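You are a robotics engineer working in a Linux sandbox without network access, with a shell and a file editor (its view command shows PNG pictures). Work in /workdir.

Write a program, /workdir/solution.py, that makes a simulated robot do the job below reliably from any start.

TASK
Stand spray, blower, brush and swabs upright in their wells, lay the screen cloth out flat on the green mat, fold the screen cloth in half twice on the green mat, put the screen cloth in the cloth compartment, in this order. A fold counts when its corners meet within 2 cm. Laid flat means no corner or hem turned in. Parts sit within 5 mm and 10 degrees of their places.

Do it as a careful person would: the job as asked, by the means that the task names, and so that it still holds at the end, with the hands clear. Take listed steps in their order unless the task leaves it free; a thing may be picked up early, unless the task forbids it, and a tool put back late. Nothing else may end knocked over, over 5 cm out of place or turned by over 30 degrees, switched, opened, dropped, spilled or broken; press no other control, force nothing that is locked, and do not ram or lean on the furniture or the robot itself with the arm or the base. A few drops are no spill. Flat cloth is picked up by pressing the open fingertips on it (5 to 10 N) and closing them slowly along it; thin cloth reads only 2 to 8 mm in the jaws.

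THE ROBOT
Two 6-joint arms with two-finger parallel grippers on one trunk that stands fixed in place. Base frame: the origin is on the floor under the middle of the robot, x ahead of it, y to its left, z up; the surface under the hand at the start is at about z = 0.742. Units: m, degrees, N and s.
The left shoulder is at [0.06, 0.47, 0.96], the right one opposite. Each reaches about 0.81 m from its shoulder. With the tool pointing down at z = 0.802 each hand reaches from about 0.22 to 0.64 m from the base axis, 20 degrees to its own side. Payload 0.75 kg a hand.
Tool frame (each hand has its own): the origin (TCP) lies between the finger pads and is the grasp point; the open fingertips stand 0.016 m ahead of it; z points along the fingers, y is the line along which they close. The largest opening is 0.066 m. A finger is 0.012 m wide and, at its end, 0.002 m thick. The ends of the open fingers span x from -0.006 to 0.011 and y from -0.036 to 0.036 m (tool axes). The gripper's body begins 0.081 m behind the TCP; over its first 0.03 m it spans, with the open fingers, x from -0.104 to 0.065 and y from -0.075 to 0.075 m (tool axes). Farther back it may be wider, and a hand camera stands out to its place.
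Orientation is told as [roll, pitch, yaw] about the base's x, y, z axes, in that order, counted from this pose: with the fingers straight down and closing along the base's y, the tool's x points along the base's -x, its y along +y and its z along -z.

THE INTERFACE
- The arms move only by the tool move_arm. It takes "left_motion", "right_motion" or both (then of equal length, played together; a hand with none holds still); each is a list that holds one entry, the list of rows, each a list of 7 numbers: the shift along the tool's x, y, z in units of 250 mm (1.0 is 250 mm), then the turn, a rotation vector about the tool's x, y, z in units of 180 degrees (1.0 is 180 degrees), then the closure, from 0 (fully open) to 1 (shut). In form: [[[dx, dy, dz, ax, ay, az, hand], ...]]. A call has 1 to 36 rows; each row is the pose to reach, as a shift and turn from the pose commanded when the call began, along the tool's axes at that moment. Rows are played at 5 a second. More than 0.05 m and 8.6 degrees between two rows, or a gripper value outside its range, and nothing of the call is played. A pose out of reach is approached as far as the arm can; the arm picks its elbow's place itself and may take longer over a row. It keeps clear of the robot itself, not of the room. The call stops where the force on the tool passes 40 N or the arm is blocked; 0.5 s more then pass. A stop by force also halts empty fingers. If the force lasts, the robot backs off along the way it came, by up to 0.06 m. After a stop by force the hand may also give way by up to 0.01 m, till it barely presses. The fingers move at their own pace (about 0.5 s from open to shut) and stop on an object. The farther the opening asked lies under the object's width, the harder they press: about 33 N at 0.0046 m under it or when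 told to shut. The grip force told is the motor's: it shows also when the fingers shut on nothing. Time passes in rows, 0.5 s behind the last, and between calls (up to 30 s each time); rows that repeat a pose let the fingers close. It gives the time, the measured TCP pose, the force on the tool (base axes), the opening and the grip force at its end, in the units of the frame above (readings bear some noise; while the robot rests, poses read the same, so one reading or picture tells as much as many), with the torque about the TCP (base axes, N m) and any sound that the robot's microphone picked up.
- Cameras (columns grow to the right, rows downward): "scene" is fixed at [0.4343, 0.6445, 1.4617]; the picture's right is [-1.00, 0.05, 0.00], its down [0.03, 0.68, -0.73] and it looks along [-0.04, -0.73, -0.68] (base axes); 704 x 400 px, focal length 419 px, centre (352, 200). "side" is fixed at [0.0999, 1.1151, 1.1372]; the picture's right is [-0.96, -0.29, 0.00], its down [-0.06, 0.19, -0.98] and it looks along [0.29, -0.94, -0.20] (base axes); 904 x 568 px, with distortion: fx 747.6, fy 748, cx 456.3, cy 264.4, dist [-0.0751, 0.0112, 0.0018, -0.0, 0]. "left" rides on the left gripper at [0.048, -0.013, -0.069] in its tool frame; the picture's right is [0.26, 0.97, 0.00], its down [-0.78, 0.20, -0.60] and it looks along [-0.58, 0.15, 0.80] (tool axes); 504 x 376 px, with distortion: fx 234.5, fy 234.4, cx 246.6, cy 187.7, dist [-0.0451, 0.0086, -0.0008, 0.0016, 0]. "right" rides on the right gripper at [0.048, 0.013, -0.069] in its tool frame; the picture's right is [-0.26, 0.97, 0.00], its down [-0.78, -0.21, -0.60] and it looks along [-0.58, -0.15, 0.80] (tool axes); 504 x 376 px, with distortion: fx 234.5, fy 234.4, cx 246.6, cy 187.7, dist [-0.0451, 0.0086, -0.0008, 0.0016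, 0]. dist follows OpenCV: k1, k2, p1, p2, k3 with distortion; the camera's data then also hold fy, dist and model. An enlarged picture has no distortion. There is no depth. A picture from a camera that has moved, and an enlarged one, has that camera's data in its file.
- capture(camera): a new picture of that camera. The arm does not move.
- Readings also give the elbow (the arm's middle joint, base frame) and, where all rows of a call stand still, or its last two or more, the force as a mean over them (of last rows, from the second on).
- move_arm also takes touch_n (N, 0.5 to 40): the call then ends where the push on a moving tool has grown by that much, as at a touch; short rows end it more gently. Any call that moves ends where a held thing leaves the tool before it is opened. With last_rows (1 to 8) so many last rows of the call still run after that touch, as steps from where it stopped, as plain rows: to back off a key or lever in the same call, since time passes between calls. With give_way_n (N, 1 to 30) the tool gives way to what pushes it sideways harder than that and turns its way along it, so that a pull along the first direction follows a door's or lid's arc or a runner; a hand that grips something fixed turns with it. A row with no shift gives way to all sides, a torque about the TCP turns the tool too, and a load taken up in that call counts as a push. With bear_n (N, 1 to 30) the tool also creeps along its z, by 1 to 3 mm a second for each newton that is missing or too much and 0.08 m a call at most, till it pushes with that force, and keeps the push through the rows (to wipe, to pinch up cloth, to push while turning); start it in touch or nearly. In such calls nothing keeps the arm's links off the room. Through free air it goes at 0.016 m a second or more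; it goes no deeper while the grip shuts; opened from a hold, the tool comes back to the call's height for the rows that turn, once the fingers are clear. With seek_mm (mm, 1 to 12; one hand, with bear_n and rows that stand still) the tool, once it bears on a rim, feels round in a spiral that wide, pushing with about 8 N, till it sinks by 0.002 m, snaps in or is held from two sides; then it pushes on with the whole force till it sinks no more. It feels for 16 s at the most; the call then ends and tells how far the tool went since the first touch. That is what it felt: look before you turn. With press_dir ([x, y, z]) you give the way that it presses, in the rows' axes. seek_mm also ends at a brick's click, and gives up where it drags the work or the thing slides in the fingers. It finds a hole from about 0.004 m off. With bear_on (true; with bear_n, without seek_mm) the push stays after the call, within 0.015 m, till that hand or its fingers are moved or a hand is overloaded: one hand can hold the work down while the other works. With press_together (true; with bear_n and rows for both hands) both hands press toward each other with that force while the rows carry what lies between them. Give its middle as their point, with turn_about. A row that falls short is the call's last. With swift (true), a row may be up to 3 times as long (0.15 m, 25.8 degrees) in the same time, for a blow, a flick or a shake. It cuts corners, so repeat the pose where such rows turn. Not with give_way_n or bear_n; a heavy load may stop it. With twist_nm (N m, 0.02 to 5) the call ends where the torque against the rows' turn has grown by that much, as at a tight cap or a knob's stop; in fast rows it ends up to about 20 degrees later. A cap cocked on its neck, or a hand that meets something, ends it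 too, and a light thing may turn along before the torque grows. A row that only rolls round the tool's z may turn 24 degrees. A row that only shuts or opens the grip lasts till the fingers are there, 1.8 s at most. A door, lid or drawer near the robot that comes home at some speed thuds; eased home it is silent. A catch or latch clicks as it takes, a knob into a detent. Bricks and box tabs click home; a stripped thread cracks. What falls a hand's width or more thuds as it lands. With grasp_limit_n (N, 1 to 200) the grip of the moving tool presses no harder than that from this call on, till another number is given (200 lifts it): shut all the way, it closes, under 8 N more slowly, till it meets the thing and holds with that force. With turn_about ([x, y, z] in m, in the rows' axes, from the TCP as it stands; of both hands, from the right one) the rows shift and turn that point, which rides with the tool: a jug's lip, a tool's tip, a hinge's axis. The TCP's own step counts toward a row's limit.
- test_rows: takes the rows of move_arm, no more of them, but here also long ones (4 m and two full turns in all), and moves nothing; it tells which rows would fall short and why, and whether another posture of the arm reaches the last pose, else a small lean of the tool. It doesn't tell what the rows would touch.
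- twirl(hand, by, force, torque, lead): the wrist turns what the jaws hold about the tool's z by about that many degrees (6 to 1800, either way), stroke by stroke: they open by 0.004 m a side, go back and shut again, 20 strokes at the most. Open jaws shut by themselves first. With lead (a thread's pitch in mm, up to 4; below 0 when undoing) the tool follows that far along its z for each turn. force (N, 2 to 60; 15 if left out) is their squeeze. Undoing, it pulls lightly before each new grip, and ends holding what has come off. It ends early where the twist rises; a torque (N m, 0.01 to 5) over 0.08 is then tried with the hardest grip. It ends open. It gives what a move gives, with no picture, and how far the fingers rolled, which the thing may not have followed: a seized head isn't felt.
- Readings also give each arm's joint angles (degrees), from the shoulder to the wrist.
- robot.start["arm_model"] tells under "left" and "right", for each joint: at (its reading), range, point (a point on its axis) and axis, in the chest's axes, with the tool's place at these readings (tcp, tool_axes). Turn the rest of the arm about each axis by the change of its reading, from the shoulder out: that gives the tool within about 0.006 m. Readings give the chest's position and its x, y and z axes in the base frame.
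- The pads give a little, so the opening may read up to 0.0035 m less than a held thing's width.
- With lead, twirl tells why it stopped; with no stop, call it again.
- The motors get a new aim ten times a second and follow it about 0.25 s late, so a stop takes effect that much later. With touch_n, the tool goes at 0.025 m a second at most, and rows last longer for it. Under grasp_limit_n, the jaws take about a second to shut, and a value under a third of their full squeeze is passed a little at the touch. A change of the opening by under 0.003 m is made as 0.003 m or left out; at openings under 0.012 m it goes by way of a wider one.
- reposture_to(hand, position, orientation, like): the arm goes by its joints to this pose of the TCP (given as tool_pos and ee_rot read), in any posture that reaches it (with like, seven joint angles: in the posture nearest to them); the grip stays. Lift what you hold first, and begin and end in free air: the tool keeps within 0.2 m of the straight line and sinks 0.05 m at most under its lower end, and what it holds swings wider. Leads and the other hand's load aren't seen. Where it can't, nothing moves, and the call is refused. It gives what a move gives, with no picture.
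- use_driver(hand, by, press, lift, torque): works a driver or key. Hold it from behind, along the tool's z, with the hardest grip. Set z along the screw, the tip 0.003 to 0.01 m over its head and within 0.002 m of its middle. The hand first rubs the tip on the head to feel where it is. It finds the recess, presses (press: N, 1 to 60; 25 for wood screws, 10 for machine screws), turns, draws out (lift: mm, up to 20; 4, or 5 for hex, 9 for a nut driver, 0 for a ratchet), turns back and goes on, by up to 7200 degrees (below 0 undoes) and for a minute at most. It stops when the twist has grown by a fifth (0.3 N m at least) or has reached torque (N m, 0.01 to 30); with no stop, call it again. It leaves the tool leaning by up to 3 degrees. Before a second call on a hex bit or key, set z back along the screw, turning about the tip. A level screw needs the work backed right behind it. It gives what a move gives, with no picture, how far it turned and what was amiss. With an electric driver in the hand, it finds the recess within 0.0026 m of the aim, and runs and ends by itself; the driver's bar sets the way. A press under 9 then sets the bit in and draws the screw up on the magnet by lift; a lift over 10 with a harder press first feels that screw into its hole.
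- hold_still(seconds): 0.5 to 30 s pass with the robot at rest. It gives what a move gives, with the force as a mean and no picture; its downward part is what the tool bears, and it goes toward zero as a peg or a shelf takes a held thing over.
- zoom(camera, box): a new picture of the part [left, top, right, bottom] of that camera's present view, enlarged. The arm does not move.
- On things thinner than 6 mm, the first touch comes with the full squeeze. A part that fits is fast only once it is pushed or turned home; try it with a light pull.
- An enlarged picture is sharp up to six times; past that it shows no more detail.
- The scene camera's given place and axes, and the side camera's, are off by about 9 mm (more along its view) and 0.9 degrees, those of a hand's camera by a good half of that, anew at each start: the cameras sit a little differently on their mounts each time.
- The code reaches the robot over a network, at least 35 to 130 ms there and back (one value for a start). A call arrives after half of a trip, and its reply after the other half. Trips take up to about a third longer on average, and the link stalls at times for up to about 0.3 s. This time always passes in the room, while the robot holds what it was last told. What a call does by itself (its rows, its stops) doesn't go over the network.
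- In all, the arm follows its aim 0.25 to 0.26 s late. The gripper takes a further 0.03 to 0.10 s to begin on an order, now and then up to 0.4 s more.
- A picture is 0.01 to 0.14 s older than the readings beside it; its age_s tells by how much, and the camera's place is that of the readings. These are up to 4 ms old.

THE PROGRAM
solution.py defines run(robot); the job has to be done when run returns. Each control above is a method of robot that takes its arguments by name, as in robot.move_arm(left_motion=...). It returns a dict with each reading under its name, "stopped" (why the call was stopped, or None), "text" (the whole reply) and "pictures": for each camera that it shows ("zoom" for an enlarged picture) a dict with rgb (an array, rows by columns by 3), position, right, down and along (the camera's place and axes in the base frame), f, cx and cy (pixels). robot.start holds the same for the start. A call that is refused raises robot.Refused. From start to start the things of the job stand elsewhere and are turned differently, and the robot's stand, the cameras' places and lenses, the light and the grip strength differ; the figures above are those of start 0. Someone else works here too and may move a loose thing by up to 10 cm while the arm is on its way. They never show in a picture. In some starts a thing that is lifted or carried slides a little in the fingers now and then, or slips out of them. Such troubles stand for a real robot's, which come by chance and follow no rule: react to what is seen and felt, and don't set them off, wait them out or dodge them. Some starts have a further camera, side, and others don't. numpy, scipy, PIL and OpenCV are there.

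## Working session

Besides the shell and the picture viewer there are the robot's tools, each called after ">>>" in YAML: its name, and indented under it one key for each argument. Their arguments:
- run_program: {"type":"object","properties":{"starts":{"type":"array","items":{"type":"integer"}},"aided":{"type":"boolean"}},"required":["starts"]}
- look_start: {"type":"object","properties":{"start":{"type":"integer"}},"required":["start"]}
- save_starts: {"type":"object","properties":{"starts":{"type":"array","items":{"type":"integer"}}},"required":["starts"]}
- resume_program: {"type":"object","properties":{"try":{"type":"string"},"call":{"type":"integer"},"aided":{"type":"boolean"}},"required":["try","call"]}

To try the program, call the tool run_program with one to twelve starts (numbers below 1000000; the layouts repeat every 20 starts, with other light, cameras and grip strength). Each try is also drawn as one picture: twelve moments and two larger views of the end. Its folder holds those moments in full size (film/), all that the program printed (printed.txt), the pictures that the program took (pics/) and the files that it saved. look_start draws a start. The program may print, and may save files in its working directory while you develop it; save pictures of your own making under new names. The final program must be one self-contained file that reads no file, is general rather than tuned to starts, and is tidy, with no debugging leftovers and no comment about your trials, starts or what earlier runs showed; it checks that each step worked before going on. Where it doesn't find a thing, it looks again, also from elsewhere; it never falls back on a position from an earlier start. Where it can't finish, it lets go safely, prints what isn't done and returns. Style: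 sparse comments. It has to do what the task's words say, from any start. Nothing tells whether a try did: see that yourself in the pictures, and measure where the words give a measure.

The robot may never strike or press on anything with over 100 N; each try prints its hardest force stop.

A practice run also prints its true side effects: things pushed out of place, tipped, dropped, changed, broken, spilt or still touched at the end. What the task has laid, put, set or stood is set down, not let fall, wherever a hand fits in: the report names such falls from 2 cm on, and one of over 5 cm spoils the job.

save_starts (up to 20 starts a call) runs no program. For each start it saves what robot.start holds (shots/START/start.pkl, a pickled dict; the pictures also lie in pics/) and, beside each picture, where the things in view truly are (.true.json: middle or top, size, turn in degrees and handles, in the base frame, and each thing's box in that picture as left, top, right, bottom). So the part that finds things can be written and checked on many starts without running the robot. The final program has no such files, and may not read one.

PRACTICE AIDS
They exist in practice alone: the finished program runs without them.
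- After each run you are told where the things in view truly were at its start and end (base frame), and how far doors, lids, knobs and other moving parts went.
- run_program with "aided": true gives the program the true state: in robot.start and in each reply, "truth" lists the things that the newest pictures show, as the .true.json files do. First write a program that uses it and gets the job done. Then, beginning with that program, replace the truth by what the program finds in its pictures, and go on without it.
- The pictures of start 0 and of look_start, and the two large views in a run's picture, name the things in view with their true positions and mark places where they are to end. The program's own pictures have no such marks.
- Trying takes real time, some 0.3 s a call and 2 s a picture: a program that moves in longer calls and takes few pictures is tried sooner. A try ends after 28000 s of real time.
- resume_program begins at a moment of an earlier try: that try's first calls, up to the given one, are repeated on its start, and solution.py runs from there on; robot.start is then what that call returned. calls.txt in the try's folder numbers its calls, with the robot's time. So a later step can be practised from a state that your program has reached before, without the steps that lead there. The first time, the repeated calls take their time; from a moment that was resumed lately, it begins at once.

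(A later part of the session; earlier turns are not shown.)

```bash
cd /workdir && cat src/d_items.py
```

```text
# ---------------------------------------------------------------- seeing the items and the case

CASE_Z = 0.768
FLOOR_Z = 0.744
CASE_SIZE = (0.27, 0.204)
COMPARTMENT = (-0.034, 0.0)
# Ratings from which a match is likely and sure.
LIKELY, SURE = 0.45, 0.65


def cylindrical(radii, angles, heights):
    return np.stack(np.broadcast_arrays(radii * np.cos(angles), radii * np.sin(angles), heights), -1)


def upright_to(axis):
    """The smallest rotation that takes the vertical to this axis."""
    across = np.cross(UP, axis)
    return rotation(unit(across) * np.arctan2(norm(across), axis[2]))


def shifts(ways, spreads):
    return np.c_[np.reshape(ways, (-1, 3)) * np.reshape(spreads, (-1, 1)), np.zeros((np.size(ways) // 3, 3))]


def turns(axes, degrees):
    return np.roll(shifts(axes, np.radians(degrees)), 3, 1)


def snap(view, pixels, normals, reach):
    """Moves pixels along their normals to the clearest edge in reach, and tells which found one."""
    step = max(reach / 12, 0.4)
    offsets = np.arange(-14, 15) * step
    lines = pixels[:, None] + offsets[:, None] * normals[:, None]
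    profile = np.stack([sample(channel, lines) for channel in view.logs(round(max(0.7, step / 2), 1))], -1)
    change = np.nan_to_num(norm(profile[:, 4:] - profile[:, :-4]))
    weighted = change * np.exp(-(offsets[2:-2] / reach) ** 2)
    best = 1 + weighted[:, 1:-1].argmax(1)
    before, peak, after = (change[np.arange(len(best)), best + k] for k in (-1, 0, 1))
    between = np.clip((before - after) / np.minimum(2 * (before + after - 2 * peak), -1e-6), -1, 1)
    return (pixels + (offsets[best + 2] + step * between)[:, None] * normals,
            (peak > 0.09) & (peak >= np.maximum(before, after)))


def climb(rate, count):
    """The best of ever closer tries around zero; rate takes the tries and the blur that suits their spread."""
    best, random = np.zeros(count), np.random.default_rng(0)
    for spread, blur in ((1.0, 0.003), (0.4, 0.0015), (0.15, 0.0008)):
        tries = np.r_[[best], best + spread * random.normal(size=(300, count))]
        best = tries[(rate(tries, blur) - 0.01 * (tries ** 2).sum(1)).argmax()]
    return best


def settle_on_edges(x, views, model, placed):
    """Refines x so that the model's edges, given as points and picture normals, lie on those seen."""
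    def misses(x):
        return np.concatenate([((view.project(placed(x, local)) - pixels) * normals).sum(1) / slack
                               for view, local, pixels, normals, slack in matches] + [x])

    for reach in (0.003, 0.002, 0.0012):
        matches = []
        for view in views:
            local, normals = model(x, view)
            span = reach * view.scale(placed(x, np.zeros((1, 3)))[0])
            pixels, found = snap(view, view.project(placed(x, local)), normals, max(span, 2.5))
            matches.append((view, local[found], pixels[found], normals[found], max(span / 2.5, 0.8)))
        x = least_squares(misses, x, loss="cauchy", max_nfev=12).x
    return x


class Item:
    """A turned part. Its outline gives height and radius in mm; the marked rings of it show as edges."""

    def __init__(self, name, outline, marked, coloured, colour, grip, well):
        self.name, self.marked, self.coloured, self.colour = name, marked, coloured, np.array(colour)
        self.heights, self.radii = np.array(outline, float).T / 1000
        self.height, self.radius, self.grip = self.heights[-1], self.radii.max(), grip
        self.width = 2 * self.radius_at(grip - 0.008)
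        self.well, self.well_radius = np.array(well[:2]), well[2]
        self.middle = (self.heights[min(coloured)] + self.heights[max(coloured) + 1]) / 2
        self.foot, self.axis, self.packed = None, UP, False

    def radius_at(self, heights):
        return np.interp(heights, self.heights, self.radii, left=-1, right=-1)

    def surface(self, foot, axis, step=0.007):
        heights, angles = np.meshgrid(np.arange(0.001, self.height, step), np.arange(0, 2 * np.pi, step / self.radius))
        return foot + cylindrical(self.radius_at(heights), angles, heights).reshape(-1, 3) @ upright_to(axis).T

    def hides(self, local, eye):
        """Whether the item is in the way between the eye and these points, both in its own frame."""
        path = local[:, None] + unit(eye - local)[:, None] * np.linspace(0.001, 0.16, 60)[:, None]
        return (norm(path[..., :2]) < self.radius_at(path[..., 2]) - 0.0004).any(1)

    def edges(self, foot, axis, view):
        """The visible points of its outline and rings, in its own frame, and their normals in the picture."""
        frame = upright_to(axis)
        eye = (view.position - foot) @ frame
        heights = np.arange(0.002, self.height - 0.001, 0.003)
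        radii = self.radius_at(heights)
        slopes = (self.radius_at(heights + 0.0005) - radii) / 0.0005
        cosine = (radii + slopes * (eye[2] - heights)) / max(norm(eye[:2]), 1e-4)
        heights, radii, slopes, cosine = (a[abs(cosine) < 0.97] for a in (heights, radii, slopes, cosine))
        sides = np.radians(bearing(eye)) + np.outer((1, -1), np.arccos(cosine))
        pairs = [(cylindrical(radii, angles, heights), cylindrical(radii + 0.001 * slopes, angles, heights + 0.001))
                 for angles in sides]
        for k in self.marked:
            angles = np.arange(0, 2 * np.pi, 0.003 / self.radii[k])
            rises = np.diff(self.radii)[k - 1:k + 1] / np.diff(self.heights)[k - 1:k + 1]
            if len(rises) == 2 and rises[0] > rises[1] > -1 and {k - 1, k} <= set(self.coloured):
                fronts = (norm(eye[:2]) * np.cos(angles - np.radians(bearing(eye)))[:, None]
                          > self.radii[k] + rises * (eye[2] - self.heights[k]))
                angles = angles[fronts[:, 0] != fronts[:, 1]]
            pairs.append([cylindrical(self.radii[k], angles + turn, self.heights[k]) for turn in (0, 0.05)])
        local, beside = (np.concatenate(part) for part in zip(*pairs))
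        points = foot + local @ frame.T
        normals = left_of(unit(view.project(foot + beside @ frame.T) - view.project(points)))
        seen = view.shows(points) & ~self.hides(local, eye)
        return local[seen], normals[seen]

    def skin(self, foot, axis, view):
        """Visible points on and beside it, in its own frame, and which of them should have its colour."""
        frame = upright_to(axis)
        local, eye = self.surface(np.zeros(3), UP, 0.005), (view.position - foot) @ frame
        local = local[(unit(local[:, :2]) * unit(eye[:2] - local[:, :2])).sum(1) > 0.35]
        local = local[~self.hides(local, eye)]
        beside = cylindrical(self.radius + 0.008, np.radians(bearing(eye) + np.array([[-100], [100]])),
                             np.linspace(0, self.height, 16)).reshape(-1, 3)
        coloured = np.r_[np.isin(np.searchsorted(self.heights, local[:, 2]) - 1, self.coloured), [False] * len(beside)]
        local = np.r_[local, beside]
        seen = view.shows(foot + local @ frame.T)
        return local[seen], coloured[seen]

    def mask(self, view):
        if self.name not in view.cache:
            _, red, blue = view.colours(0.7)
            way = unit(self.colour)
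            along, across = red * way[0] + blue * way[1], red * way[1] - blue * way[0]
            view.cache[self.name] = np.float32((along > 0.42 * norm(self.colour)) & (abs(across) < 0.08 + 0.3 * along))
        return view.cache[self.name]

    def ratings(self, feet, axes, views, blur):
        """How well the colours and the edges seen suit it at these places, which lie close together; up to 1."""
        frames = np.array([upright_to(axis).T for axis in axes])
        sums, counts = np.zeros((3, len(feet))), np.array([8, 8, 15])
        for view in views:
            size = round(max(0.8, blur * view.scale(feet[0])), 1)
            local, coloured = self.skin(feet[0], axes[0], view)
            hits = sample(cv2.GaussianBlur(self.mask(view), (0, 0), size), view.project(feet[:, None] + local @ frames), 0)
            local, normals = self.edges(feet[0], axes[0], view)
            pixels = view.project(feet[:, None] + local @ frames)
            step = norm(np.stack([np.nan_to_num(sample(c, pixels + size * normals) - sample(c, pixels - size * normals))
                                  for c in view.logs(size)], -1))
            sums += [hits[:, coloured].sum(1), hits[:, ~coloured].sum(1), (step / (step + 0.2)).sum(1)]
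            counts += [coloured.sum(), (~coloured).sum(), len(local)]
        colour, stray, edges = sums / counts[:, None]
        return (colour - stray + 2 * edges) / 2.2

    def fit(self, foot, axis, views, freedom, trust=0.0):
        """Its rating, foot and axis as seen. Freedom has rows of (shift, turn) that it may well be off by."""
        def moved(x):
            change = x @ freedom
            along = Rotation.from_rotvec(change[..., 3:]).apply(axis)
            return foot + change[..., :3] + self.grip * (axis - along), along

        def placed(x, local):
            start, along = moved(x)
            return start + local @ upright_to(along).T

        starts = np.zeros(len(freedom)), climb(lambda tries, blur: self.ratings(*moved(tries), views, blur), len(freedom))
        ends = np.array([settle_on_edges(x, views, lambda x, view: self.edges(*moved(x), view), placed) for x in starts])
        ratings = np.array([self.ratings(*moved(x[None]), views, 0.0008)[0] for x in ends])
        best = np.argmax(ratings - 0.01 * (ends ** 2).sum(1) + [trust, 0])
        return ratings[best], *moved(ends[best])

    def on_table(self, foot, axis, views, spread=0.009):
        freedom = [shifts(np.eye(3), (spread, spread, 0.003))]
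        if axis[2] < 0.9:
            freedom.append(turns([UP, np.cross(UP, axis)], (10, 2)))
        return self.fit(foot, axis, views, np.vstack(freedom))

    def find(self, views):
        """The best rating, foot and axis among the places, standing or else lying, where its colour shows."""
        patches = [(view, np.argwhere(part).mean(0)[::-1]) for view in views
                   for part in blobs(morph(self.mask(view), cv2.MORPH_OPEN, 3), 12)[:6]]
        found = [(0.0, None, UP)]
        for axes, height, count in (([UP], self.middle, 2), ([at(towards(a), 0) for a in range(0, 360, 24)], self.radius, 4)):
            middles = [view.on_plane(pixel, TABLE_Z + height) for view, pixel in patches]
            places = [(middle - self.middle * axis, axis) for middle in middles for axis in axes
                      if 0.22 < middle[0] < 0.85 and -0.75 < middle[1] < 0.6]
            places.sort(key=lambda place: -self.ratings(place[0][None], place[1][None], views, 0.003)[0])
            found += [self.on_table(*place, views) for place in places[:count]]
            if any(place[0] > SURE for place in found):
                break
        log("find", self.name, [(round(float(f[0]), 2), f[1], f[2]) for f in found[1:]])
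        return max(found, key=lambda place: place[0])


def kit():
    return [
        Item("spray", [(0, 15.5), (1.5, 17), (20, 17), (70, 17), (77, 17), (86, 9.4), (98, 9.4), (98.1, 8), (117, 8),
                       (118, 7)], (1, 2, 3, 4, 8), (2,), (-0.66, 0.42), 0.066, (0.1013, 0.0748, 0.0178)),
        Item("blower", [(0, 14), (6, 19.5), (20, 23), (50, 23), (68, 18), (78, 9), (82, 8), (82.1, 6.6), (125, 2)],
             (1, 2, 3, 4, 7, 8), range(7), (1.1, -0.1), 0.050, (0.1013, 0.0179, 0.0238)),
        Item("brush", [(0, 9.5), (1, 10.5), (66, 10.5), (66.1, 9.7), (78, 9.7), (80, 8.2), (98, 11.4), (108, 9.2), (111, 3)],
             (1, 3, 4, 5, 7), (1,), (-0.24, 0.54), 0.056, (0.1013, -0.0342, 0.0113)),
        Item("swabs", [(0, 12), (1, 13), (29, 13.1), (54, 13.1), (73, 13), (73.5, 14), (85, 14), (88, 11)],
             (1, 2, 3, 5, 6), (1, 3), (-0.52, -0.46), 0.058, (0.1013, -0.0783, 0.0138)),
    ]


class Case(Rectangle):
    """The top of the kit case."""

    def __init__(self, centre, yaw, z=CASE_Z):
        super().__init__(centre, yaw, CASE_SIZE)
        self.z = z

    @classmethod
    def rough(cls, view, items):
        """The place where the steps from dark to light best suit its outline and these items' wells."""
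        grid = Raster((0.15, -0.85), (0.8, -0.1), 0.0025)
        light = gaussian_filter(grid.warp(view, view.colours()[0], CASE_Z), 1.3)
        slope = np.dstack(np.gradient(light)) * view.shows(np.dstack([grid.xy, np.full(grid.shape, CASE_Z)]))[..., None]
        slope = np.float32(slope / np.maximum(norm(slope), 0.06)[..., None])
        found = []
        for yaw in range(-44, 45, 2):
            case, template = cls((0, 0), yaw), np.zeros((141, 141, 2))
            local, ways = case.rims(items, True)
            np.add.at(template, tuple(np.round(case.point(local[:, :2]) / grid.step + 70).astype(int).T), ways[:, :2] @ case.axes)
            score = sum(cv2.filter2D(slope[..., k], -1, template[..., k], borderType=cv2.BORDER_CONSTANT) for k in (0, 1))
            found.append((score.max(), yaw, grid.xy[np.unravel_index(score.argmax(), grid.shape)]))
        _, yaw, centre = max(found, key=lambda place: place[0])
        return cls(centre, yaw)

    def well(self, item):
        return at(self.point(item.well), self.z)

    def rims(self, items, outline):
        """Points on the rims of these items' wells, and on its outline, each with the way to the lighter side."""
        rims = []
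        for item in items:
            ways = towards(np.arange(0, 360, 0.12 / item.well_radius)).T
            rims.append((item.well + item.well_radius * ways, ways))
        if outline:
            corners = Rectangle((0, 0), 0, self.size).corners()
            rims += [(np.linspace(a, b, 30)[1:-1], np.tile(left_of(unit(a - b)), (28, 1)))
                     for a, b in zip(corners, np.roll(corners, -1, 0))]
        return [np.pad(np.concatenate(part), ((0, 0), (0, 1))) for part in zip(*rims)]

    def fit(self, view, items, spreads, others=(), outline=False):
        """The case moved onto the rims seen, and its rating. Spreads are those of x, y, z and yaw."""
        def placed(x, local):
            change = (x * spreads)[..., None, :]
            cosine, sine = towards(self.yaw + change[..., 3])
            u, v = (local[:, :2] - pivot).T
            turned = np.stack([cosine * u - sine * v, sine * u + cosine * v, 0 * sine * u], -1)
            return at(self.point(pivot), self.z) + change[..., :3] + turned

        def rate(tries, blur):
            light = view.colours(round(max(0.8, 0.6 * blur * view.scale(points.mean(0))), 1))[0]
            outer, inner = (sample(light, view.project(placed(tries, local + k * blur * ways))) for k in (1, -1))
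            return np.clip(np.nan_to_num(outer - inner) / 0.35, -1, 1).sum(1) / (len(local) + 8)

        def model(x, view):
            along = view.project(placed(x, local + 0.001 * np.cross(UP, ways))) - view.project(placed(x, local))
            return local, left_of(unit(along))

        local, ways = self.rims(items, outline)
        pivot = local[:, :2].mean(0)
        points = placed(np.zeros(4), local)
        seen = view.shows(points)
        for item in others:
            frame = upright_to(item.axis)
            seen &= ~item.hides((points - item.foot) @ frame, (view.position - item.foot) @ frame)
        local, ways = local[seen], ways[seen]
        x = settle_on_edges(climb(rate, 4), [view], model, placed)
        middle = placed(x, np.zeros((1, 3)))[0]
        return Case(middle[:2], self.yaw + x[3] * spreads[3], middle[2]), rate(x[None], 0.001)[0]
```

```bash
cd /workdir && cat src/f_wells.py; cat runs/039_start23/log.txt | cut -c1-260 | head -80
```

```text
# ---------------------------------------------------------------- putting the items into their wells

TRAVEL_Z = 0.92
HOVER = 0.09
GRIP_FORCE = 20
TABLE_END = -0.505
WELL_DEPTH = CASE_Z - FLOOR_Z
# How far aside each try at a well aims; every third also feels round for it.
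TRIES = [(0, 0), (0, 0), (0, 0), (0, 0.002), (0, -0.002), (0, 0), (0.002, 0), (-0.002, 0), (0, 0)]
LOOKOUTS = [(0.56, 0.24), (0.42, 0.28), (0.46, -0.08), (0.44, -0.42), (0.66, 0.05), (0.66, -0.3)]


def hand_boxes(opening):
    """Low and high corners, in tool axes, of boxes around the body, the camera and the fingers."""
    boxes = [((-0.104, -0.075, -0.3), (0.065, 0.075, -0.081)), ((0.028, -0.04, -0.09), (0.07, 0.04, -0.05))]
    for back in np.arange(0.006, 0.1, 0.012):
        half = opening / 2 + 0.003 + 0.42 * back
        boxes.append(((-0.006 - 0.1 * back, -half, TIP - back - 0.006), (0.009 + 0.1 * back, half, TIP - back + 0.006)))
    return np.moveaxis(np.array(boxes), 1, 0)


def room(poses, opening, points):
    """The least distance that the hand keeps from these points, and its body and camera from the table."""
    low, high = hand_boxes(opening)
    least = 0.05
    for position, axes in poses:
        local = ((points[norm(points - position) < 0.24] - position) @ axes)[:, None]
        lowest = position[2] + np.minimum(low[:2] * axes[2], high[:2] * axes[2]).sum(1).min()
        least = min(least, lowest - MAT_Z, np.maximum(low - local, local - high).max(2).min(initial=1))
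    return least


def backed(pose, distance):
    return pose[0] - distance * pose[1][:, 2], pose[1]


def way_in(pose):
    """From travelling height to a pose, the last stretch along the fingers."""
    hover = backed(pose, HOVER)
    return [raised(hover, max(0.0, TRAVEL_Z - hover[0][2])), hover, backed(pose, HOVER / 2), pose]


def heap_in(views):
    """Points that are yellow in every view that shows them."""
    points = np.moveaxis(np.mgrid[0.22:0.7:0.012, -0.3:0.5:0.012, 0.75:0.83:0.012], 0, -1).reshape(-1, 3)
    shown = np.array([view.shows(points) for view in views])
    yellow = np.array([sample(yellowness(view), view.project(points), 0) > 0.5 for view in views])
    return points[(yellow | ~shown).all(0) & (yellow & shown).any(0)] - 0.012 * UP


def fixtures(mat):
    """Points on the wall, the tester box and its leaning sign, which stand fixed around the mat."""
    wall = np.mgrid[-0.36:0.44:0.02, TABLE_END:TABLE_END:1j, 0.75:1.2:0.02].reshape(3, -1).T
    tester = np.mgrid[0.127:0.235:12j, 0.545:0.8:30j, 0.77:0.81:5j].reshape(3, -1).T
    sign = np.linspace((0.235, 0, 0.77), (0.395, 0, 1.0), 20)[:, None] + np.outer(np.arange(0.44, 0.8, 0.015), (0, 1, 0))
    return np.r_[wall, tester, sign.reshape(-1, 3)] + at(mat.centre, 0)


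class Packer:
    """Brings each item to where the right hand can take it from above, and stands it in its well."""

    def __init__(self, rig, mat):
        self.rig, self.mat, self.items = rig, mat, kit()
        self.case, self.heap, self.held, self.fixed = None, np.zeros((0, 3)), None, fixtures(mat)

    def loose(self):
        return [item for item in self.items if not item.packed]

    def obstacles(self, item):
        corners = self.case.corners(CASE_Z)
        return np.concatenate([self.heap, self.fixed, *np.linspace(corners, np.roll(corners, 1, 0), 20)] + [
            other.surface(other.foot, other.axis, 0.01) for other in self.items if other is not item and other.foot is not None])

    def go_look(self, side, spot, distance):
        rig, other = self.rig, HANDS[side == "left"]
        spot = spot[0], max(spot[1], self.mat.centre[1] + TABLE_END + 0.12)
        rig.lift(*HANDS, height=TRAVEL_Z)
        rig.move(speed=0.22, closures={side: 0.0} if self.held is None else None,
                 **{side: rig.vantage(side, at(spot, TABLE_Z), distance), other: rig.parked(other)})
        return rig.look(side)

    def find_case(self):
        for dx, dy in ((0, 0), (0.08, 0.06), (-0.02, -0.1)):
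            spot = self.mat.point([0.0, -0.335]) if self.case is None else self.case.point([0.04, 0])
            view, items = self.go_look("right", spot + [dx, dy], 0.3), self.loose()
            packed = [item for item in self.items if item.packed]
            case, rating = Case.rough(view, items).fit(view, items, (0.005, 0.005, 0.002, 1.5), packed, outline=True)
            log("case", case.centre, case.yaw, case.z, rating)
            if rating > LIKELY:
                return self.set_case(case)
        raise GiveUp("the kit case was not found")

    def set_case(self, case):
        self.case = case
        for item in self.items:
            if item.packed:
                item.foot = case.well(item) - WELL_DEPTH * UP

    def survey(self, item):
        """Finds this item, and on the way the other loose ones and the heap of cloth."""
        spots = LOOKOUTS if item.foot is None else [item.foot[:2]] + LOOKOUTS
        views, best = [], (0.0,)
        for spot in spots:
            views.append(self.go_look("left" if spot[1] > 0 else "right", spot, 0.42))
            pair = [views[-1], self.rig.look("scene")]
            if len(views) == 1 and (spot[1] > 0 or not len(self.heap)):
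                self.heap = heap_in(pair)
            for other in self.loose():
                if other is item or other.foot is None or spot[1] > 0:
                    found = other.find(pair)
                    if other is item:
                        best = max(best, found, key=lambda place: place[0])
                    elif found[0] > (LIKELY if other.foot is None else SURE):
                        other.foot, other.axis = found[1:]
            if best[0] > SURE and (len(views) > 1 or all(other is item or other.foot is not None for other in self.loose())):
                break
        if best[0] < LIKELY:
            raise GiveUp(f"the {item.name} was not found")
        item.foot, item.axis = best[1:]

    def grips(self, item, side):
        """Poses in which this hand could take the item, each with its cost."""
        arm, centre = self.rig.arms[side], item.foot + item.grip * item.axis
        out = arm.outward(centre)
        if item.axis[2] > 0.7:
            return [((centre, facing(out + swing, lean)), abs(swing) / 60 + abs(lean - 25) / 25)
                    for swing in range(-90, 91, 15) for lean in (0, 15, 20, 26, 33, 40, 48, 56, 64)]
        grips = []
        for lean, spin in itertools.product((32, 26, 20, 10, 0, -10, -20, -30), (180, 0)):
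            axes = facing(bearing(-item.axis), lean, spin)
            short = max(0.0, TIP + (0.002 + 0.006 * abs(axes[2, 0]) - item.radius) / -axes[2, 2])
            grips.append((backed((centre, axes), short), abs(lean - 32) / 20 if lean >= 20 and spin else 4 + abs(lean) / 20))
        return grips

    def drops(self, item, side, grip):
        """Poses on the mat at which to let go: upright where the grip allows it, else lying in a handier way."""
        arm, right = self.rig.arms[side], self.rig.arms["right"]
        foot, axis = (item.foot - grip[0]) @ grip[1], item.axis @ grip[1]
        for local in itertools.product((-0.04, -0.08, -0.12, 0.0), (0.06, 0.02, 0.1, -0.04)):
            spot = self.mat.point(local)
            out = arm.outward(spot)
            if axis[2] < -0.3 and axis[0] < 0.1:
                if all(right.can(pose) for pose in way_in((at(spot, MAT_Z + item.grip), facing(90)))):
                    for swing in (0, 25, -25):
                        axes = facing(out + swing, np.degrees(np.arctan2(-axis[0], -axis[2])))
                        yield at(spot, MAT_Z) - axes @ foot, axes
            else:
                for heading in (-30, -70, 10, 150, 110):
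                    yield at(spot, grip[0][2] + MAT_Z - TABLE_Z), yawed(heading - bearing(-item.axis)) @ grip[1]

    def route(self, item, side, grip, drop, opening, obstacles):
        """The lowest way from grip to drop that clears everything, or None."""
        arm, body = self.rig.arms[side], (item.surface(item.foot, item.axis, 0.012) - grip[0]) @ grip[1]
        if not all(arm.can(pose) for pose in way_in(drop)) or room(way_in(drop), opening, obstacles) < 0.02:
            return None
        for height in (0.015, 0.04, 0.07, 0.1, 0.145):
            route = [raised(grip, height), raised(drop, height)]
            poses = route[:1] + arm.line(*route, 14)
            points = np.array([position + body @ axes.T for position, axes in poses])
            near = obstacles[obstacles[:, 2] > points[..., 2].min() - 0.015]
            if (points[..., 2].min() > MAT_Z + 0.008 and all(arm.can(pose) for pose in poses)
                    and room(poses[1:], item.width, obstacles) > 0.012
                    and (not len(near) or cKDTree(near).query(points[1:].reshape(-1, 3))[0].min() > 0.016)):
                return route + [raised(drop, 0.012)]
        return None

    def plan(self, item):
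        """The clearest way to bring the item onto the mat: its room, side, opening, grip and route; or None."""
        obstacles, choices = self.obstacles(item), []
        for side in HANDS:
            for grip, cost in self.grips(item, side):
                if all(self.rig.arms[side].can(pose) for pose in way_in(grip)):
                    for play in (0.02, 0.012):
                        opening = min(JAW, 2 * item.radius + play)
                        clear = room(way_in(grip), opening, obstacles)
                        choices.append((cost + 2 * (play < 0.02) + 400 * max(0.0, 0.016 - clear), clear, side, opening, grip))
        for _, clear, side, opening, grip in sorted(choices, key=lambda choice: choice[0])[:60]:
            for drop in self.drops(item, side, grip):
                route = self.route(item, side, grip, drop, opening, obstacles)
                if route:
                    return clear, side, opening, grip, route
        return None

    def take(self, item, side, grip, opening):
        """Looks at the item once more from close by and grips it. Gives how far it was from where it was thought."""
        rig, arm, other = self.rig, self.rig.arms[side], HANDS[side == "left"]
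        rig.lift(*HANDS, height=TRAVEL_Z)
        if norm(rig.arms[other].goal[0] - grip[0]) < 0.35:
            rig.park(other)
        if rig.move(speed=0.22, closures={side: 0.0}, **{side: way_in(grip)[:2]}):
            raise Lost
        view = rig.look(side)
        rating, foot, axis = item.on_table(item.foot, item.axis, [view], 0.006)
        note("hover", rig, item=item, place=(foot, axis), view=view, rating=rating)
        if rating < LIKELY + 0.05 or norm(foot - item.foot) > 0.02:
            raise Lost
        turn = yawed(bearing(axis) - bearing(item.axis)) if axis[2] < 0.7 else np.eye(3)
        grip, shift = (foot + turn @ (grip[0] - item.foot), turn @ grip[1]), foot - item.foot
        item.foot, item.axis = foot, axis
        if rig.move(speed=0.07, closures={side: 1 - opening / JAW}, **{side: [backed(grip, HOVER - 0.01), grip]}):
            self.fixed = np.r_[self.fixed, tip_of(arm.pose) + np.outer((-0.5, 0.5), opening * grip[1][:, 1])]
            rig.move(**{side: backed(arm.goal, 0.04)})
            raise Lost
        rig.settle(side)
        rig.jaws({side: 0.0}, grasp_limit_n=GRIP_FORCE)
        position, axes = arm.pose
        self.held = ((foot - position) @ axes, axis @ axes)
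        log("gripped", item.name, side, arm.gap, rig.reply[side + "_finger_force"], self.held)
        self.check_grip(item, side)
        return shift

    def check_grip(self, item, side):
        """Keeps track of where the held item is, and of whether it still is held."""
        position, axes = self.rig.arms[side].pose
        item.foot, item.axis = position + axes @ self.held[0], axes @ self.held[1]
        if not 0.4 * item.width < self.rig.arms[side].gap < 2 * item.radius + 0.004:
            raise Lost

    def carry(self, item, side, route, speed=0.14):
        stopped = self.rig.move(speed=speed, **{side: route})
        self.check_grip(item, side)
        if stopped:
            raise Lost

    def see_in_hand(self, item, side):
        view = self.rig.look(side)
        position, axes = view.tool
        self.check_grip(item, side)
        freedom = np.r_[shifts([item.axis, np.cross(item.axis, axes[:, 1]), axes[:, 1]], (0.005, 0.0025, 0.001)),
                        turns([axes[:, 1], np.cross(item.axis, axes[:, 1])], (3, 0.7))]
        for width in (1, 3):
            rating, foot, axis = item.fit(item.foot, item.axis, [view], freedom * width, 0.06)
            note("held", self.rig, item=item, place=(foot, axis), view=view, rating=rating)
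            if rating > LIKELY + 0.05:
                item.foot, item.axis, self.held = foot, axis, ((foot - position) @ axes, axis @ axes)
                return view
        raise Lost

    def standing(self, foot, axes):
        """The pose, turned about like this, at which the held item stands upright on this spot."""
        axes = upright_to(axes @ self.held[1]).T @ axes
        return foot - axes @ self.held[0], axes

    def let_go(self, item, side, play=0.016):
        rig, arm = self.rig, self.rig.arms[side]
        rig.jaws({side: min(JAW, 2 * item.radius + play)}, rows=4, grasp_limit_n=200)
        self.held = None
        rig.move(speed=0.12, **{side: way_in(arm.goal)[1::-1]})

    def bring(self, item, side, opening, grip, route):
        rig = self.rig
        shift = self.take(item, side, grip, opening)
        self.carry(item, side, [(route[0][0] + shift, route[0][1])] + route[1:])
        self.see_in_hand(item, side)
        drop = raised(route[-1], -0.012)
        if item.axis[2] > 0.7:
            drop = self.standing(at(item.foot, MAT_Z), drop[1])
        self.carry(item, side, [raised(drop, 0.012), raised(drop, 0.004)], 0.06)
        rig.settle(side)
        rig.press(side, 3, rows=6)
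        self.check_grip(item, side)
        note("stood", rig, item=item)
        self.let_go(item, side)

    def aim(self, item):
        """With the item in hand beside its well, gives where the well is."""
        others = [other for other in self.items if other.packed] + [item]
        for _ in range(3):
            axes = facing(90 + self.case.yaw)
            beside = at(self.case.point(item.well + [-0.045, 0.012]), self.case.z + 0.016)
            self.carry(item, "right", self.standing(beside, axes))
            view = self.see_in_hand(item, "right")
            case, rating = self.case.fit(view, self.loose(), (0.003, 0.003, 0.001, 0.5), others)
            close, match = case.fit(view, [item], (0.001, 0.001, 0.0001, 0.01), others)
            note("well", self.rig, item=item, case=close, view=view, rating=(rating, match))
            if min(rating, match) > LIKELY and item.foot[2] > case.z + 0.004:
                self.set_case(case)
                return close.well(item)
            if min(rating, match) <= LIKELY:
                self.find_case()
                self.cross_case(item)
        raise Lost

    def cross_case(self, item):
        over = at(self.case.point([0.0, item.well[1] + 0.012]), self.case.z + 0.018)
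< truncated lines 286-306 >
...2:
                depth = self.push_in(item, well, seek_mm=4)
            if 0.004 < depth < WELL_DEPTH - 0.005:
                depth = self.push_in(item, well)
            if depth > 0.008:
                return self.let_go(item, "right", 0.012)
            self.carry(item, "right", raised(arm.goal, depth + 0.016), 0.06)
        self.cross_case(item)
        rig.press("right", 3, rows=12)
        raise Lost

    def seated(self, item):
        """Whether the item is seen to stand in its well."""
        home = self.case.well(item) - WELL_DEPTH * UP
        view = self.rig.look("right")
        rating, item.foot, item.axis = item.fit(home, UP, [view], np.r_[shifts(np.eye(3), (0.0015, 0.0015, 0.005)),
                                                                      turns(np.eye(3)[:2], (2, 2))], 0.06)
        note("seated", self.rig, item=item, place=(item.foot, item.axis), view=view, rating=rating, well=home)
        if rating < LIKELY - 0.1:
            raise Lost
        return self.in_well(item)

    def in_well(self, item):
        return abs(item.foot + WELL_DEPTH * UP - self.case.well(item)).max() < 0.008 and item.axis[2] > np.cos(np.radians(8))

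    def step(self, item):
        """One move that brings the item nearer to its well."""
        grip = (item.foot + item.grip * item.axis, facing(90 + self.case.yaw))
        opening = min(JAW, 2 * item.radius + 0.016)
        if (item.axis[2] > 0.96 and all(self.rig.arms["right"].can(pose) for pose in way_in(grip))
                and room(way_in(grip), opening, self.obstacles(item)) > 0.004):
            self.take(item, "right", grip, opening)
            self.insert(item)
            item.packed = self.seated(item)
            return
        plan = self.plan(item)
        if plan is None:
            raise Lost
        log("plan", item.name, plan[:3], plan[3][0], lean_of(plan[3]), [p[0] for p in plan[4]])
        self.bring(item, *plan[1:])

    def pack(self, item):
        known = False
        for _ in range(12):
            if not known:
                self.survey(item)
                if self.in_well(item):
                    item.packed = True
                    return
            try:
                self.step(item)
                known = True
            except Lost:
                log("LOST", item.name, traceback.format_exc().split("\n")[-6:-2])
                known = False
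                for side, arm in self.rig.arms.items():
                    if arm.closure > 0.9:
                        self.let_go(item, side)
            if item.packed:
                return
        raise GiveUp(f"the {item.name} could not be stood in its well")
CHECKPOINT cal call 49 time 70.6
case [ 0.421 -0.455] -1.022533307863918 0.7644730891273636 0.74600667
find spray [(0.66, array([0.591, 0.403, 0.739]), array([0., 0., 1.])), (0.66, array([0.59 , 0.403, 0.739]), array([0., 0., 1.]))]
find blower [(0.95, array([0.559, 0.248, 0.738]), array([0., 0., 1.])), (0.95, array([0.559, 0.248, 0.737]), array([0., 0., 1.]))]
find brush [(0.9, array([0.543, 0.116, 0.726]), array([0., 0., 1.])), (0.42, array([0.588, 0.394, 0.738]), array([0., 0., 1.]))]
find swabs [(0.77, array([0.598, 0.327, 0.74 ]), array([0., 0., 1.])), (0.76, array([0.597, 0.327, 0.741]), array([0., 0., 1.]))]
plan spray (np.float64(0.010703711228467392), 'left', np.float64(0.054000000000000006)) [0.591 0.403 0.805] 0.0 [array([0.591, 0.403, 0.905]), array([ 0.342, -0.021,  0.908]), array([ 0.342, -0.021,  0.82 ])]
n01_hover spray c 56 t 92.9 w 93 foot [590.5 402.7 740.4] axis [0. 0.] r 0.49  true [0.587, 0.405, 0.799] 0 gap [0.0659, 0.0659]
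LOST spray ['  File "solution.py", line 1449, in bring', '    shift = self.take(item, side, grip, opening)', '  File "solution.py", line 1393, in take', '    raise Lost']
find spray [(0.65, array([0.591, 0.404, 0.739]), array([0., 0., 1.])), (0.65, array([0.591, 0.404, 0.739]), array([0., 0., 1.]))]
find blower [(0.96, array([0.56 , 0.248, 0.738]), array([0., 0., 1.])), (0.97, array([0.559, 0.248, 0.739]), array([0., 0., 1.]))]
find brush [(0.9, array([0.548, 0.136, 0.742]), array([0., 0., 1.])), (0.9, array([0.549, 0.135, 0.741]), array([0., 0., 1.]))]
find swabs [(0.82, array([0.598, 0.327, 0.74 ]), array([0., 0., 1.])), (0.82, array([0.597, 0.327, 0.741]), array([0., 0., 1.]))]
plan spray (np.float64(0.010176082233155616), 'left', np.float64(0.054000000000000006)) [0.591 0.404 0.805] 0.0 [array([0.591, 0.404, 0.905]), array([ 0.342, -0.021,  0.908]), array([ 0.342, -0.021,  0.82 ])]
n02_hover spray c 62 t 107.5 w 106 foot [590.5 402.9 740.7] axis [0. 0.] r 0.49  true [0.587, 0.405, 0.799] 0 gap [0.0659, 0.0659]
LOST spray ['  File "solution.py", line 1449, in bring', '    shift = self.take(item, side, grip, opening)', '  File "solution.py", line 1393, in take', '    raise Lost']
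find spray [(0.65, array([0.591, 0.404, 0.739]), array([0., 0., 1.])), (0.65, array([0.591, 0.404, 0.739]), array([0., 0., 1.])), (0.39, array([0.597, 0.456, 0.76 ]), array([-0.134, -0.991, -0.022])), (0.38, array([0.581, 0.366, 0.76 ]), array([ 0.219,  0.975,
find blower [(0.96, array([0.559, 0.248, 0.738]), array([0., 0., 1.])), (0.96, array([0.559, 0.249, 0.739]), array([0., 0., 1.]))]
find brush [(0.9, array([0.548, 0.136, 0.742]), array([0., 0., 1.])), (0.9, array([0.548, 0.136, 0.742]), array([0., 0., 1.]))]
find swabs [(0.81, array([0.598, 0.327, 0.741]), array([0., 0., 1.])), (0.81, array([0.597, 0.327, 0.741]), array([0., 0., 1.]))]
find spray [(0.65, array([0.591, 0.404, 0.739]), array([0., 0., 1.])), (0.65, array([0.591, 0.404, 0.739]), array([0., 0., 1.])), (0.42, array([0.579, 0.366, 0.76 ]), array([ 0.305,  0.952, -0.014])), (0.4, array([0.599, 0.455, 0.76 ]), array([-0.156, -0.987, 
find blower [(0.95, array([0.559, 0.248, 0.738]), array([0., 0., 1.])), (0.95, array([0.559, 0.248, 0.739]), array([0., 0., 1.]))]
find brush [(0.89, array([0.543, 0.117, 0.727]), array([0., 0., 1.])), (0.43, array([0.583, 0.4  , 0.74 ]), array([0., 0., 1.]))]
find swabs [(0.76, array([0.597, 0.327, 0.741]), array([0., 0., 1.])), (0.76, array([0.597, 0.327, 0.741]), array([0., 0., 1.]))]
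find spray [(0.62, array([0.591, 0.403, 0.739]), array([0., 0., 1.])), (0.62, array([0.591, 0.404, 0.739]), array([0., 0., 1.])), (0.44, array([0.622, 0.449, 0.758]), array([-0.502, -0.865, -0.001])), (0.47, array([0.591, 0.457, 0.757]), array([ 0.104, -0.994,
find blower [(0.98, array([0.559, 0.248, 0.738]), array([0., 0., 1.])), (0.98, array([0.56 , 0.248, 0.738]), array([0., 0., 1.]))]
find brush [(0.9, array([0.548, 0.134, 0.741]), array([0., 0., 1.])), (0.9, array([0.548, 0.135, 0.741]), array([0., 0., 1.]))]
find swabs [(0.85, array([0.597, 0.327, 0.74 ]), array([0., 0., 1.])), (0.85, array([0.597, 0.327, 0.74 ]), array([0., 0., 1.]))]
find spray [(0.29, array([0.52, 0.5 , 0.74]), array([0., 0., 1.])), (0.28, array([0.52 , 0.447, 0.74 ]), array([0., 0., 1.])), (0.32, array([0.473, 0.404, 0.756]), array([0.949, 0.316, 0.014])), (0.28, array([0.554, 0.42 , 0.758]), array([ 0.339, -0.941, -0.01
find spray [(0.28, array([0.519, 0.499, 0.74 ]), array([0., 0., 1.])), (0.27, array([0.522, 0.448, 0.74 ]), array([0., 0., 1.])), (0.28, array([0.558, 0.421, 0.756]), array([ 0.367, -0.93 ,  0.02 ])), (0.28, array([0.535, 0.392, 0.757]), array([-0.481,  0.877,
find spray [(0.57, array([0.591, 0.403, 0.739]), array([0., 0., 1.])), (0.27, array([0.52, 0.5 , 0.74]), array([0., 0., 1.])), (0.38, array([0.589, 0.452, 0.757]), array([ 0.19 , -0.982,  0.004])), (0.36, array([0.592, 0.451, 0.756]), array([ 0.028, -0.999, -0
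find blower [(0.94, array([0.559, 0.249, 0.739]), array([0., 0., 1.])), (0.94, array([0.559, 0.248, 0.738]), array([0., 0., 1.]))]
find brush [(0.77, array([0.548, 0.135, 0.742]), array([0., 0., 1.])), (0.78, array([0.548, 0.135, 0.742]), array([0., 0., 1.]))]
find swabs [(0.78, array([0.597, 0.327, 0.74 ]), array([0., 0., 1.])), (0.78, array([0.597, 0.327, 0.74 ]), array([0., 0., 1.]))]
find spray [(0.28, array([0.519, 0.5  , 0.74 ]), array([0., 0., 1.])), (0.29, array([0.519, 0.445, 0.74 ]), array([0., 0., 1.])), (0.29, array([0.537, 0.393, 0.758]), array([-0.507,  0.862, -0.018])), (0.27, array([0.554, 0.423, 0.757]), array([ 0.33 , -0.944,
plan spray (np.float64(0.010347686867820446), 'left', np.float64(0.054000000000000006)) [0.591 0.404 0.805] 0.0 [array([0.591, 0.404, 0.905]), array([ 0.342, -0.021,  0.908]), array([ 0.342, -0.021,  0.82 ])]
n03_hover spray c 86 t 160.2 w 169 foot [590.3 402.7 740. ] axis [0. 0.] r 0.48  true [0.587, 0.405, 0.799] 0 gap [0.0659, 0.0659]
LOST spray ['  File "solution.py", line 1449, in bring', '    shift = self.take(item, side, grip, opening)', '  File "solution.py", line 1393, in take', '    raise Lost']
find spray [(0.65, array([0.591, 0.404, 0.739]), array([0., 0., 1.])), (0.65, array([0.591, 0.404, 0.739]), array([0., 0., 1.]))]
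find blower [(0.96, array([0.56 , 0.248, 0.739]), array([0., 0., 1.])), (0.96, array([0.559, 0.249, 0.74 ]), array([0., 0., 1.]))]
find brush [(0.9, array([0.548, 0.135, 0.742]), array([0., 0., 1.])), (0.91, array([0.548, 0.135, 0.742]), array([0., 0., 1.]))]
find swabs [(0.81, array([0.597, 0.327, 0.741]), array([0., 0., 1.])), (0.81, array([0.597, 0.327, 0.741]), array([0., 0., 1.]))]
plan spray (np.float64(0.010249855980520712), 'left', np.float64(0.054000000000000006)) [0.591 0.404 0.805] 0.0 [array([0.591, 0.404, 0.905]), array([ 0.342, -0.021,  0.908]), array([ 0.342, -0.021,  0.82 ])]
n04_hover spray c 92 t 174.8 w 185 foot [590.8 403.  740.9] axis [0. 0.] r 0.49  true [0.587, 0.405, 0.799] 0 gap [0.0659, 0.0659]
LOST spray ['  File "solution.py", line 1449, in bring', '    shift = self.take(item, side, grip, opening)', '  File "solution.py", line 1393, in take', '    raise Lost']
find spray [(0.65, array([0.591, 0.404, 0.739]), array([0., 0., 1.])), (0.65, array([0.591, 0.404, 0.739]), array([0., 0., 1.]))]
find blower [(0.96, array([0.56 , 0.248, 0.739]), array([0., 0., 1.])), (0.96, array([0.559, 0.248, 0.739]), array([0., 0., 1.]))]
find brush [(0.9, array([0.548, 0.135, 0.741]), array([0., 0., 1.])), (0.9, array([0.549, 0.134, 0.741]), array([0., 0., 1.]))]
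find swabs [(0.82, array([0.597, 0.327, 0.741]), array([0., 0., 1.])), (0.81, array([0.597, 0.327, 0.741]), array([0., 0., 1.]))]
plan spray (np.float64(0.010330952087964099), 'left', np.float64(0.054000000000000006)) [0.591 0.404 0.805] 0.0 [array([0.591, 0.404, 0.905]), array([ 0.342, -0.021,  0.908]), array([ 0.342, -0.021,  0.82 ])]
n05_hover spray c 98 t 187.9 w 197 foot [590.7 402.7 740.7] axis [0. 0.] r 0.5  true [0.587, 0.405, 0.799] 0 gap [0.0659, 0.0659]
LOST spray ['  File "solution.py", line 1449, in bring', '    shift = self.take(item, side, grip, opening)', '  File "solution.py", line 1393, in take', '    raise Lost']
find spray [(0.66, array([0.591, 0.404, 0.74 ]), array([0., 0., 1.])), (0.66, array([0.591, 0.404, 0.74 ]), array([0., 0., 1.]))]
find blower [(0.95, array([0.56 , 0.249, 0.738]), array([0., 0., 1.])), (0.96, array([0.559, 0.25 , 0.741]), array([0., 0., 1.]))]
find brush [(0.91, array([0.548, 0.136, 0.741]), array([0., 0., 1.])), (0.92, array([0.549, 0.136, 0.741]), array([0., 0., 1.]))]
find swabs [(0.82, array([0.598, 0.327, 0.74 ]), array([0., 0., 1.])), (0.81, array([0.597, 0.328, 0.741]), array([0., 0., 1.]))]
plan spray (np.float64(0.009734119323864612), 'left', np.float64(0.054000000000000006)) [0.591 0.404 0.806] 0.0 [array([0.591, 0.404, 0.906]), array([ 0.342, -0.021,  0.908]), array([ 0.342, -0.021,  0.82 ])]
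n06_hover spray c 104 t 201.3 w 209 foot [590.5 402.9 740.5] axis [0. 0.] r 0.48  true [0.587, 0.405, 0.799] 0 gap [0.0659, 0.0659]
LOST spray ['  File "solution.py", line 1449, in bring', '    shift = self.take(item, side, grip, opening)', '  File "solution.py", line 1393, in take', '    raise Lost']
find spray [(0.66, array([0.591, 0.404, 0.739]), array([0., 0., 1.])), (0.66, array([0.591, 0.404, 0.739]), array([0., 0., 1.]))]
find blower [(0.96, array([0.56 , 0.248, 0.739]), array([0., 0., 1.])), (0.96, array([0.559, 0.248, 0.739]), array([0., 0., 1.]))]
find brush [(0.91, array([0.548, 0.135, 0.742]), array([0., 0., 1.])), (0.91, array([0.548, 0.135, 0.742]), array([0., 0., 1.]))]
find swabs [(0.81, array([0.597, 0.327, 0.741]), array([0., 0., 1.])), (0.81, array([0.597, 0.328, 0.741]), array([0., 0., 1.]))]
plan spray (np.float64(0.010250135238729037), 'left', np.float64(0.054000000000000006)) [0.591 0.404 0.805] 0.0 [array([0.591, 0.404, 0.905]), array([ 0.342, -0.021,  0.908]), array([ 0.342, -0.021,  0.82 ])]
n07_hover spray c 110 t 214.8 w 221 foot [590.6 402.7 741.3] axis [0. 0.] r 0.49  true [0.587, 0.405, 0.799] 0 gap [0.0659, 0.0659]
LOST spray ['  File "solution.py", line 1449, in bring', '    shift = self.take(item, side, grip, opening)', '  File "solution.py", line 1393, in take', '    raise Lost']
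find spray [(0.65, array([0.591, 0.404, 0.739]), array([0., 0., 1.])), (0.65, array([0.591, 0.404, 0.739]), array([0., 0., 1.]))]
find blower [(0.96, array([0.559, 0.248, 0.739]), array([0., 0., 1.])), (0.97, array([0.559, 0.249, 0.74 ]), array([0., 0., 1.]))]
find brush [(0.91, array([0.548, 0.135, 0.742]), array([0., 0., 1.])), (0.91, array([0.548, 0.135, 0.742]), array([0., 0., 1.]))]
find swabs [(0.81, array([0.597, 0.328, 0.741]), array([0., 0., 1.])), (0.81, array([0.597, 0.328, 0.741]), array([0., 0., 1.]))]
plan spray (np.float64(0.010081856845323641), 'left', np.float64(0.054000000000000006)) [0.591 0.404 0.805] 0.0 [array([0.591, 0.404, 0.905]), array([ 0.342, -0.021,  0.908]), array([ 0.342, -0.021,  0.82 ])]
n08_hover spray c 116 t 228.8 w 234 foot [591.  403.  741.4] axis [0. 0.] r 0.49  true [0.587, 0.405, 0.799] 0 gap [0.0659, 0.0659]
LOST spray ['  File "solution.py", line 1449, in bring', '    shift = self.take(item, side, grip, opening)', '  File "solution.py", line 1393, in take', '    raise Lost']
find spray [(0.65, array([0.59 , 0.404, 0.739]), array([0., 0., 1.])), (0.65, array([0.591, 0.404, 0.739]), array([0., 0., 1.])), (0.4, array([0.597, 0.461, 0.759]), array([-0.094, -0.996,  0.003])), (0.35, array([0.579, 0.361, 0.758]), array([ 0.214,  0.977, 
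find blower [(0.95, array([0.559, 0.248, 0.738]), array([0., 0., 1.])), (0.96, array([0.559, 0.248, 0.739]), array([0., 0., 1.]))]
find brush [(0.91, array([0.548, 0.135, 0.741]), array([0., 0., 1.])), (0.91, array([0.548, 0.135, 0.742]), array([0., 0., 1.]))]
find swabs [(0.81, array([0.597, 0.327, 0.74 ]), array([0., 0., 1.])), (0.81, array([0.597, 0.327, 0.741]), array([0., 0., 1.]))]
find spray [(0.65, array([0.591, 0.404, 0.74 ]), array([0., 0., 1.])), (0.65, array([0.59 , 0.404, 0.739]), array([0., 0., 1.]))]
find blower [(0.95, array([0.559, 0.248, 0.738]), array([0., 0., 1.])), (0.95, array([0.559, 0.249, 0.739]), array([0., 0., 1.]))]
find brush [(0.89, array([0.54 , 0.106, 0.718]), array([0., 0., 1.])), (0.44, array([0.583, 0.401, 0.741]), array([0., 0., 1.]))]
```

```bash
cd /workdir && sed -n 281,312p src/f_wells.py; ls runs/039_start23 | head -30; du -sh runs; df -h /workdir | tail -1
```

```text
                self.cross_case(item)
        raise Lost

    def cross_case(self, item):
        over = at(self.case.point([0.0, item.well[1] + 0.012]), self.case.z + 0.018)
        self.carry(item, "right", [self.standing(at(item.foot, max(item.foot[2], over[2])), self.rig.arms["right"].goal[1]),
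                                   self.standing(over, facing(90 + self.case.yaw))])

    def push_in(self, item, well, **options):
        """Presses the item down and gives how deep it then is in the well."""
        self.rig.press("right", 4, rows=8, **options)
        self.check_grip(item, "right")
        note("in", self.rig, item=item, well=well)
        return well[2] - item.foot[2]

    def insert(self, item):
        rig, arm = self.rig, self.rig.arms["right"]
        self.carry(item, "right", raised(arm.goal, 0.02), 0.08)
        self.see_in_hand(item, "right")
        self.cross_case(item)
        for attempt, aside in enumerate(TRIES):
            well, axes = self.aim(item) + at(aside, 0), facing(90 + self.case.yaw)
            self.carry(item, "right", self.standing(well + 0.017 * UP, axes), 0.08)
            rig.home_in("right", [self.standing(well + height * UP, axes) for height in (0.013, 0.01, 0.007, 0.004, -0.005)])
            depth = self.push_in(item, well)
            if depth < 0.004 and attempt % 3 == 2:
                depth = self.push_in(item, well, seek_mm=4)
            if 0.004 < depth < WELL_DEPTH - 0.005:
                depth = self.push_in(item, well)
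            if depth > 0.008:
                return self.let_go(item, "right", 0.012)
            self.carry(item, "right", raised(arm.goal, depth + 0.016), 0.06)
cal.ckpt
calls.txt
film
film.png
log.txt
n01_hover_spray.png
n02_hover_spray.png
n03_hover_spray.png
n04_hover_spray.png
n05_hover_spray.png
n06_hover_spray.png
n07_hover_spray.png
n08_hover_spray.png
n09_hover_spray.png
n10_hover_spray.png
n11_hover_spray.png
n12_hover_spray.png
pics
printed.txt
solution.py
3.4G	runs
/dev/vda        252G  4.9G   77G   7% /
```

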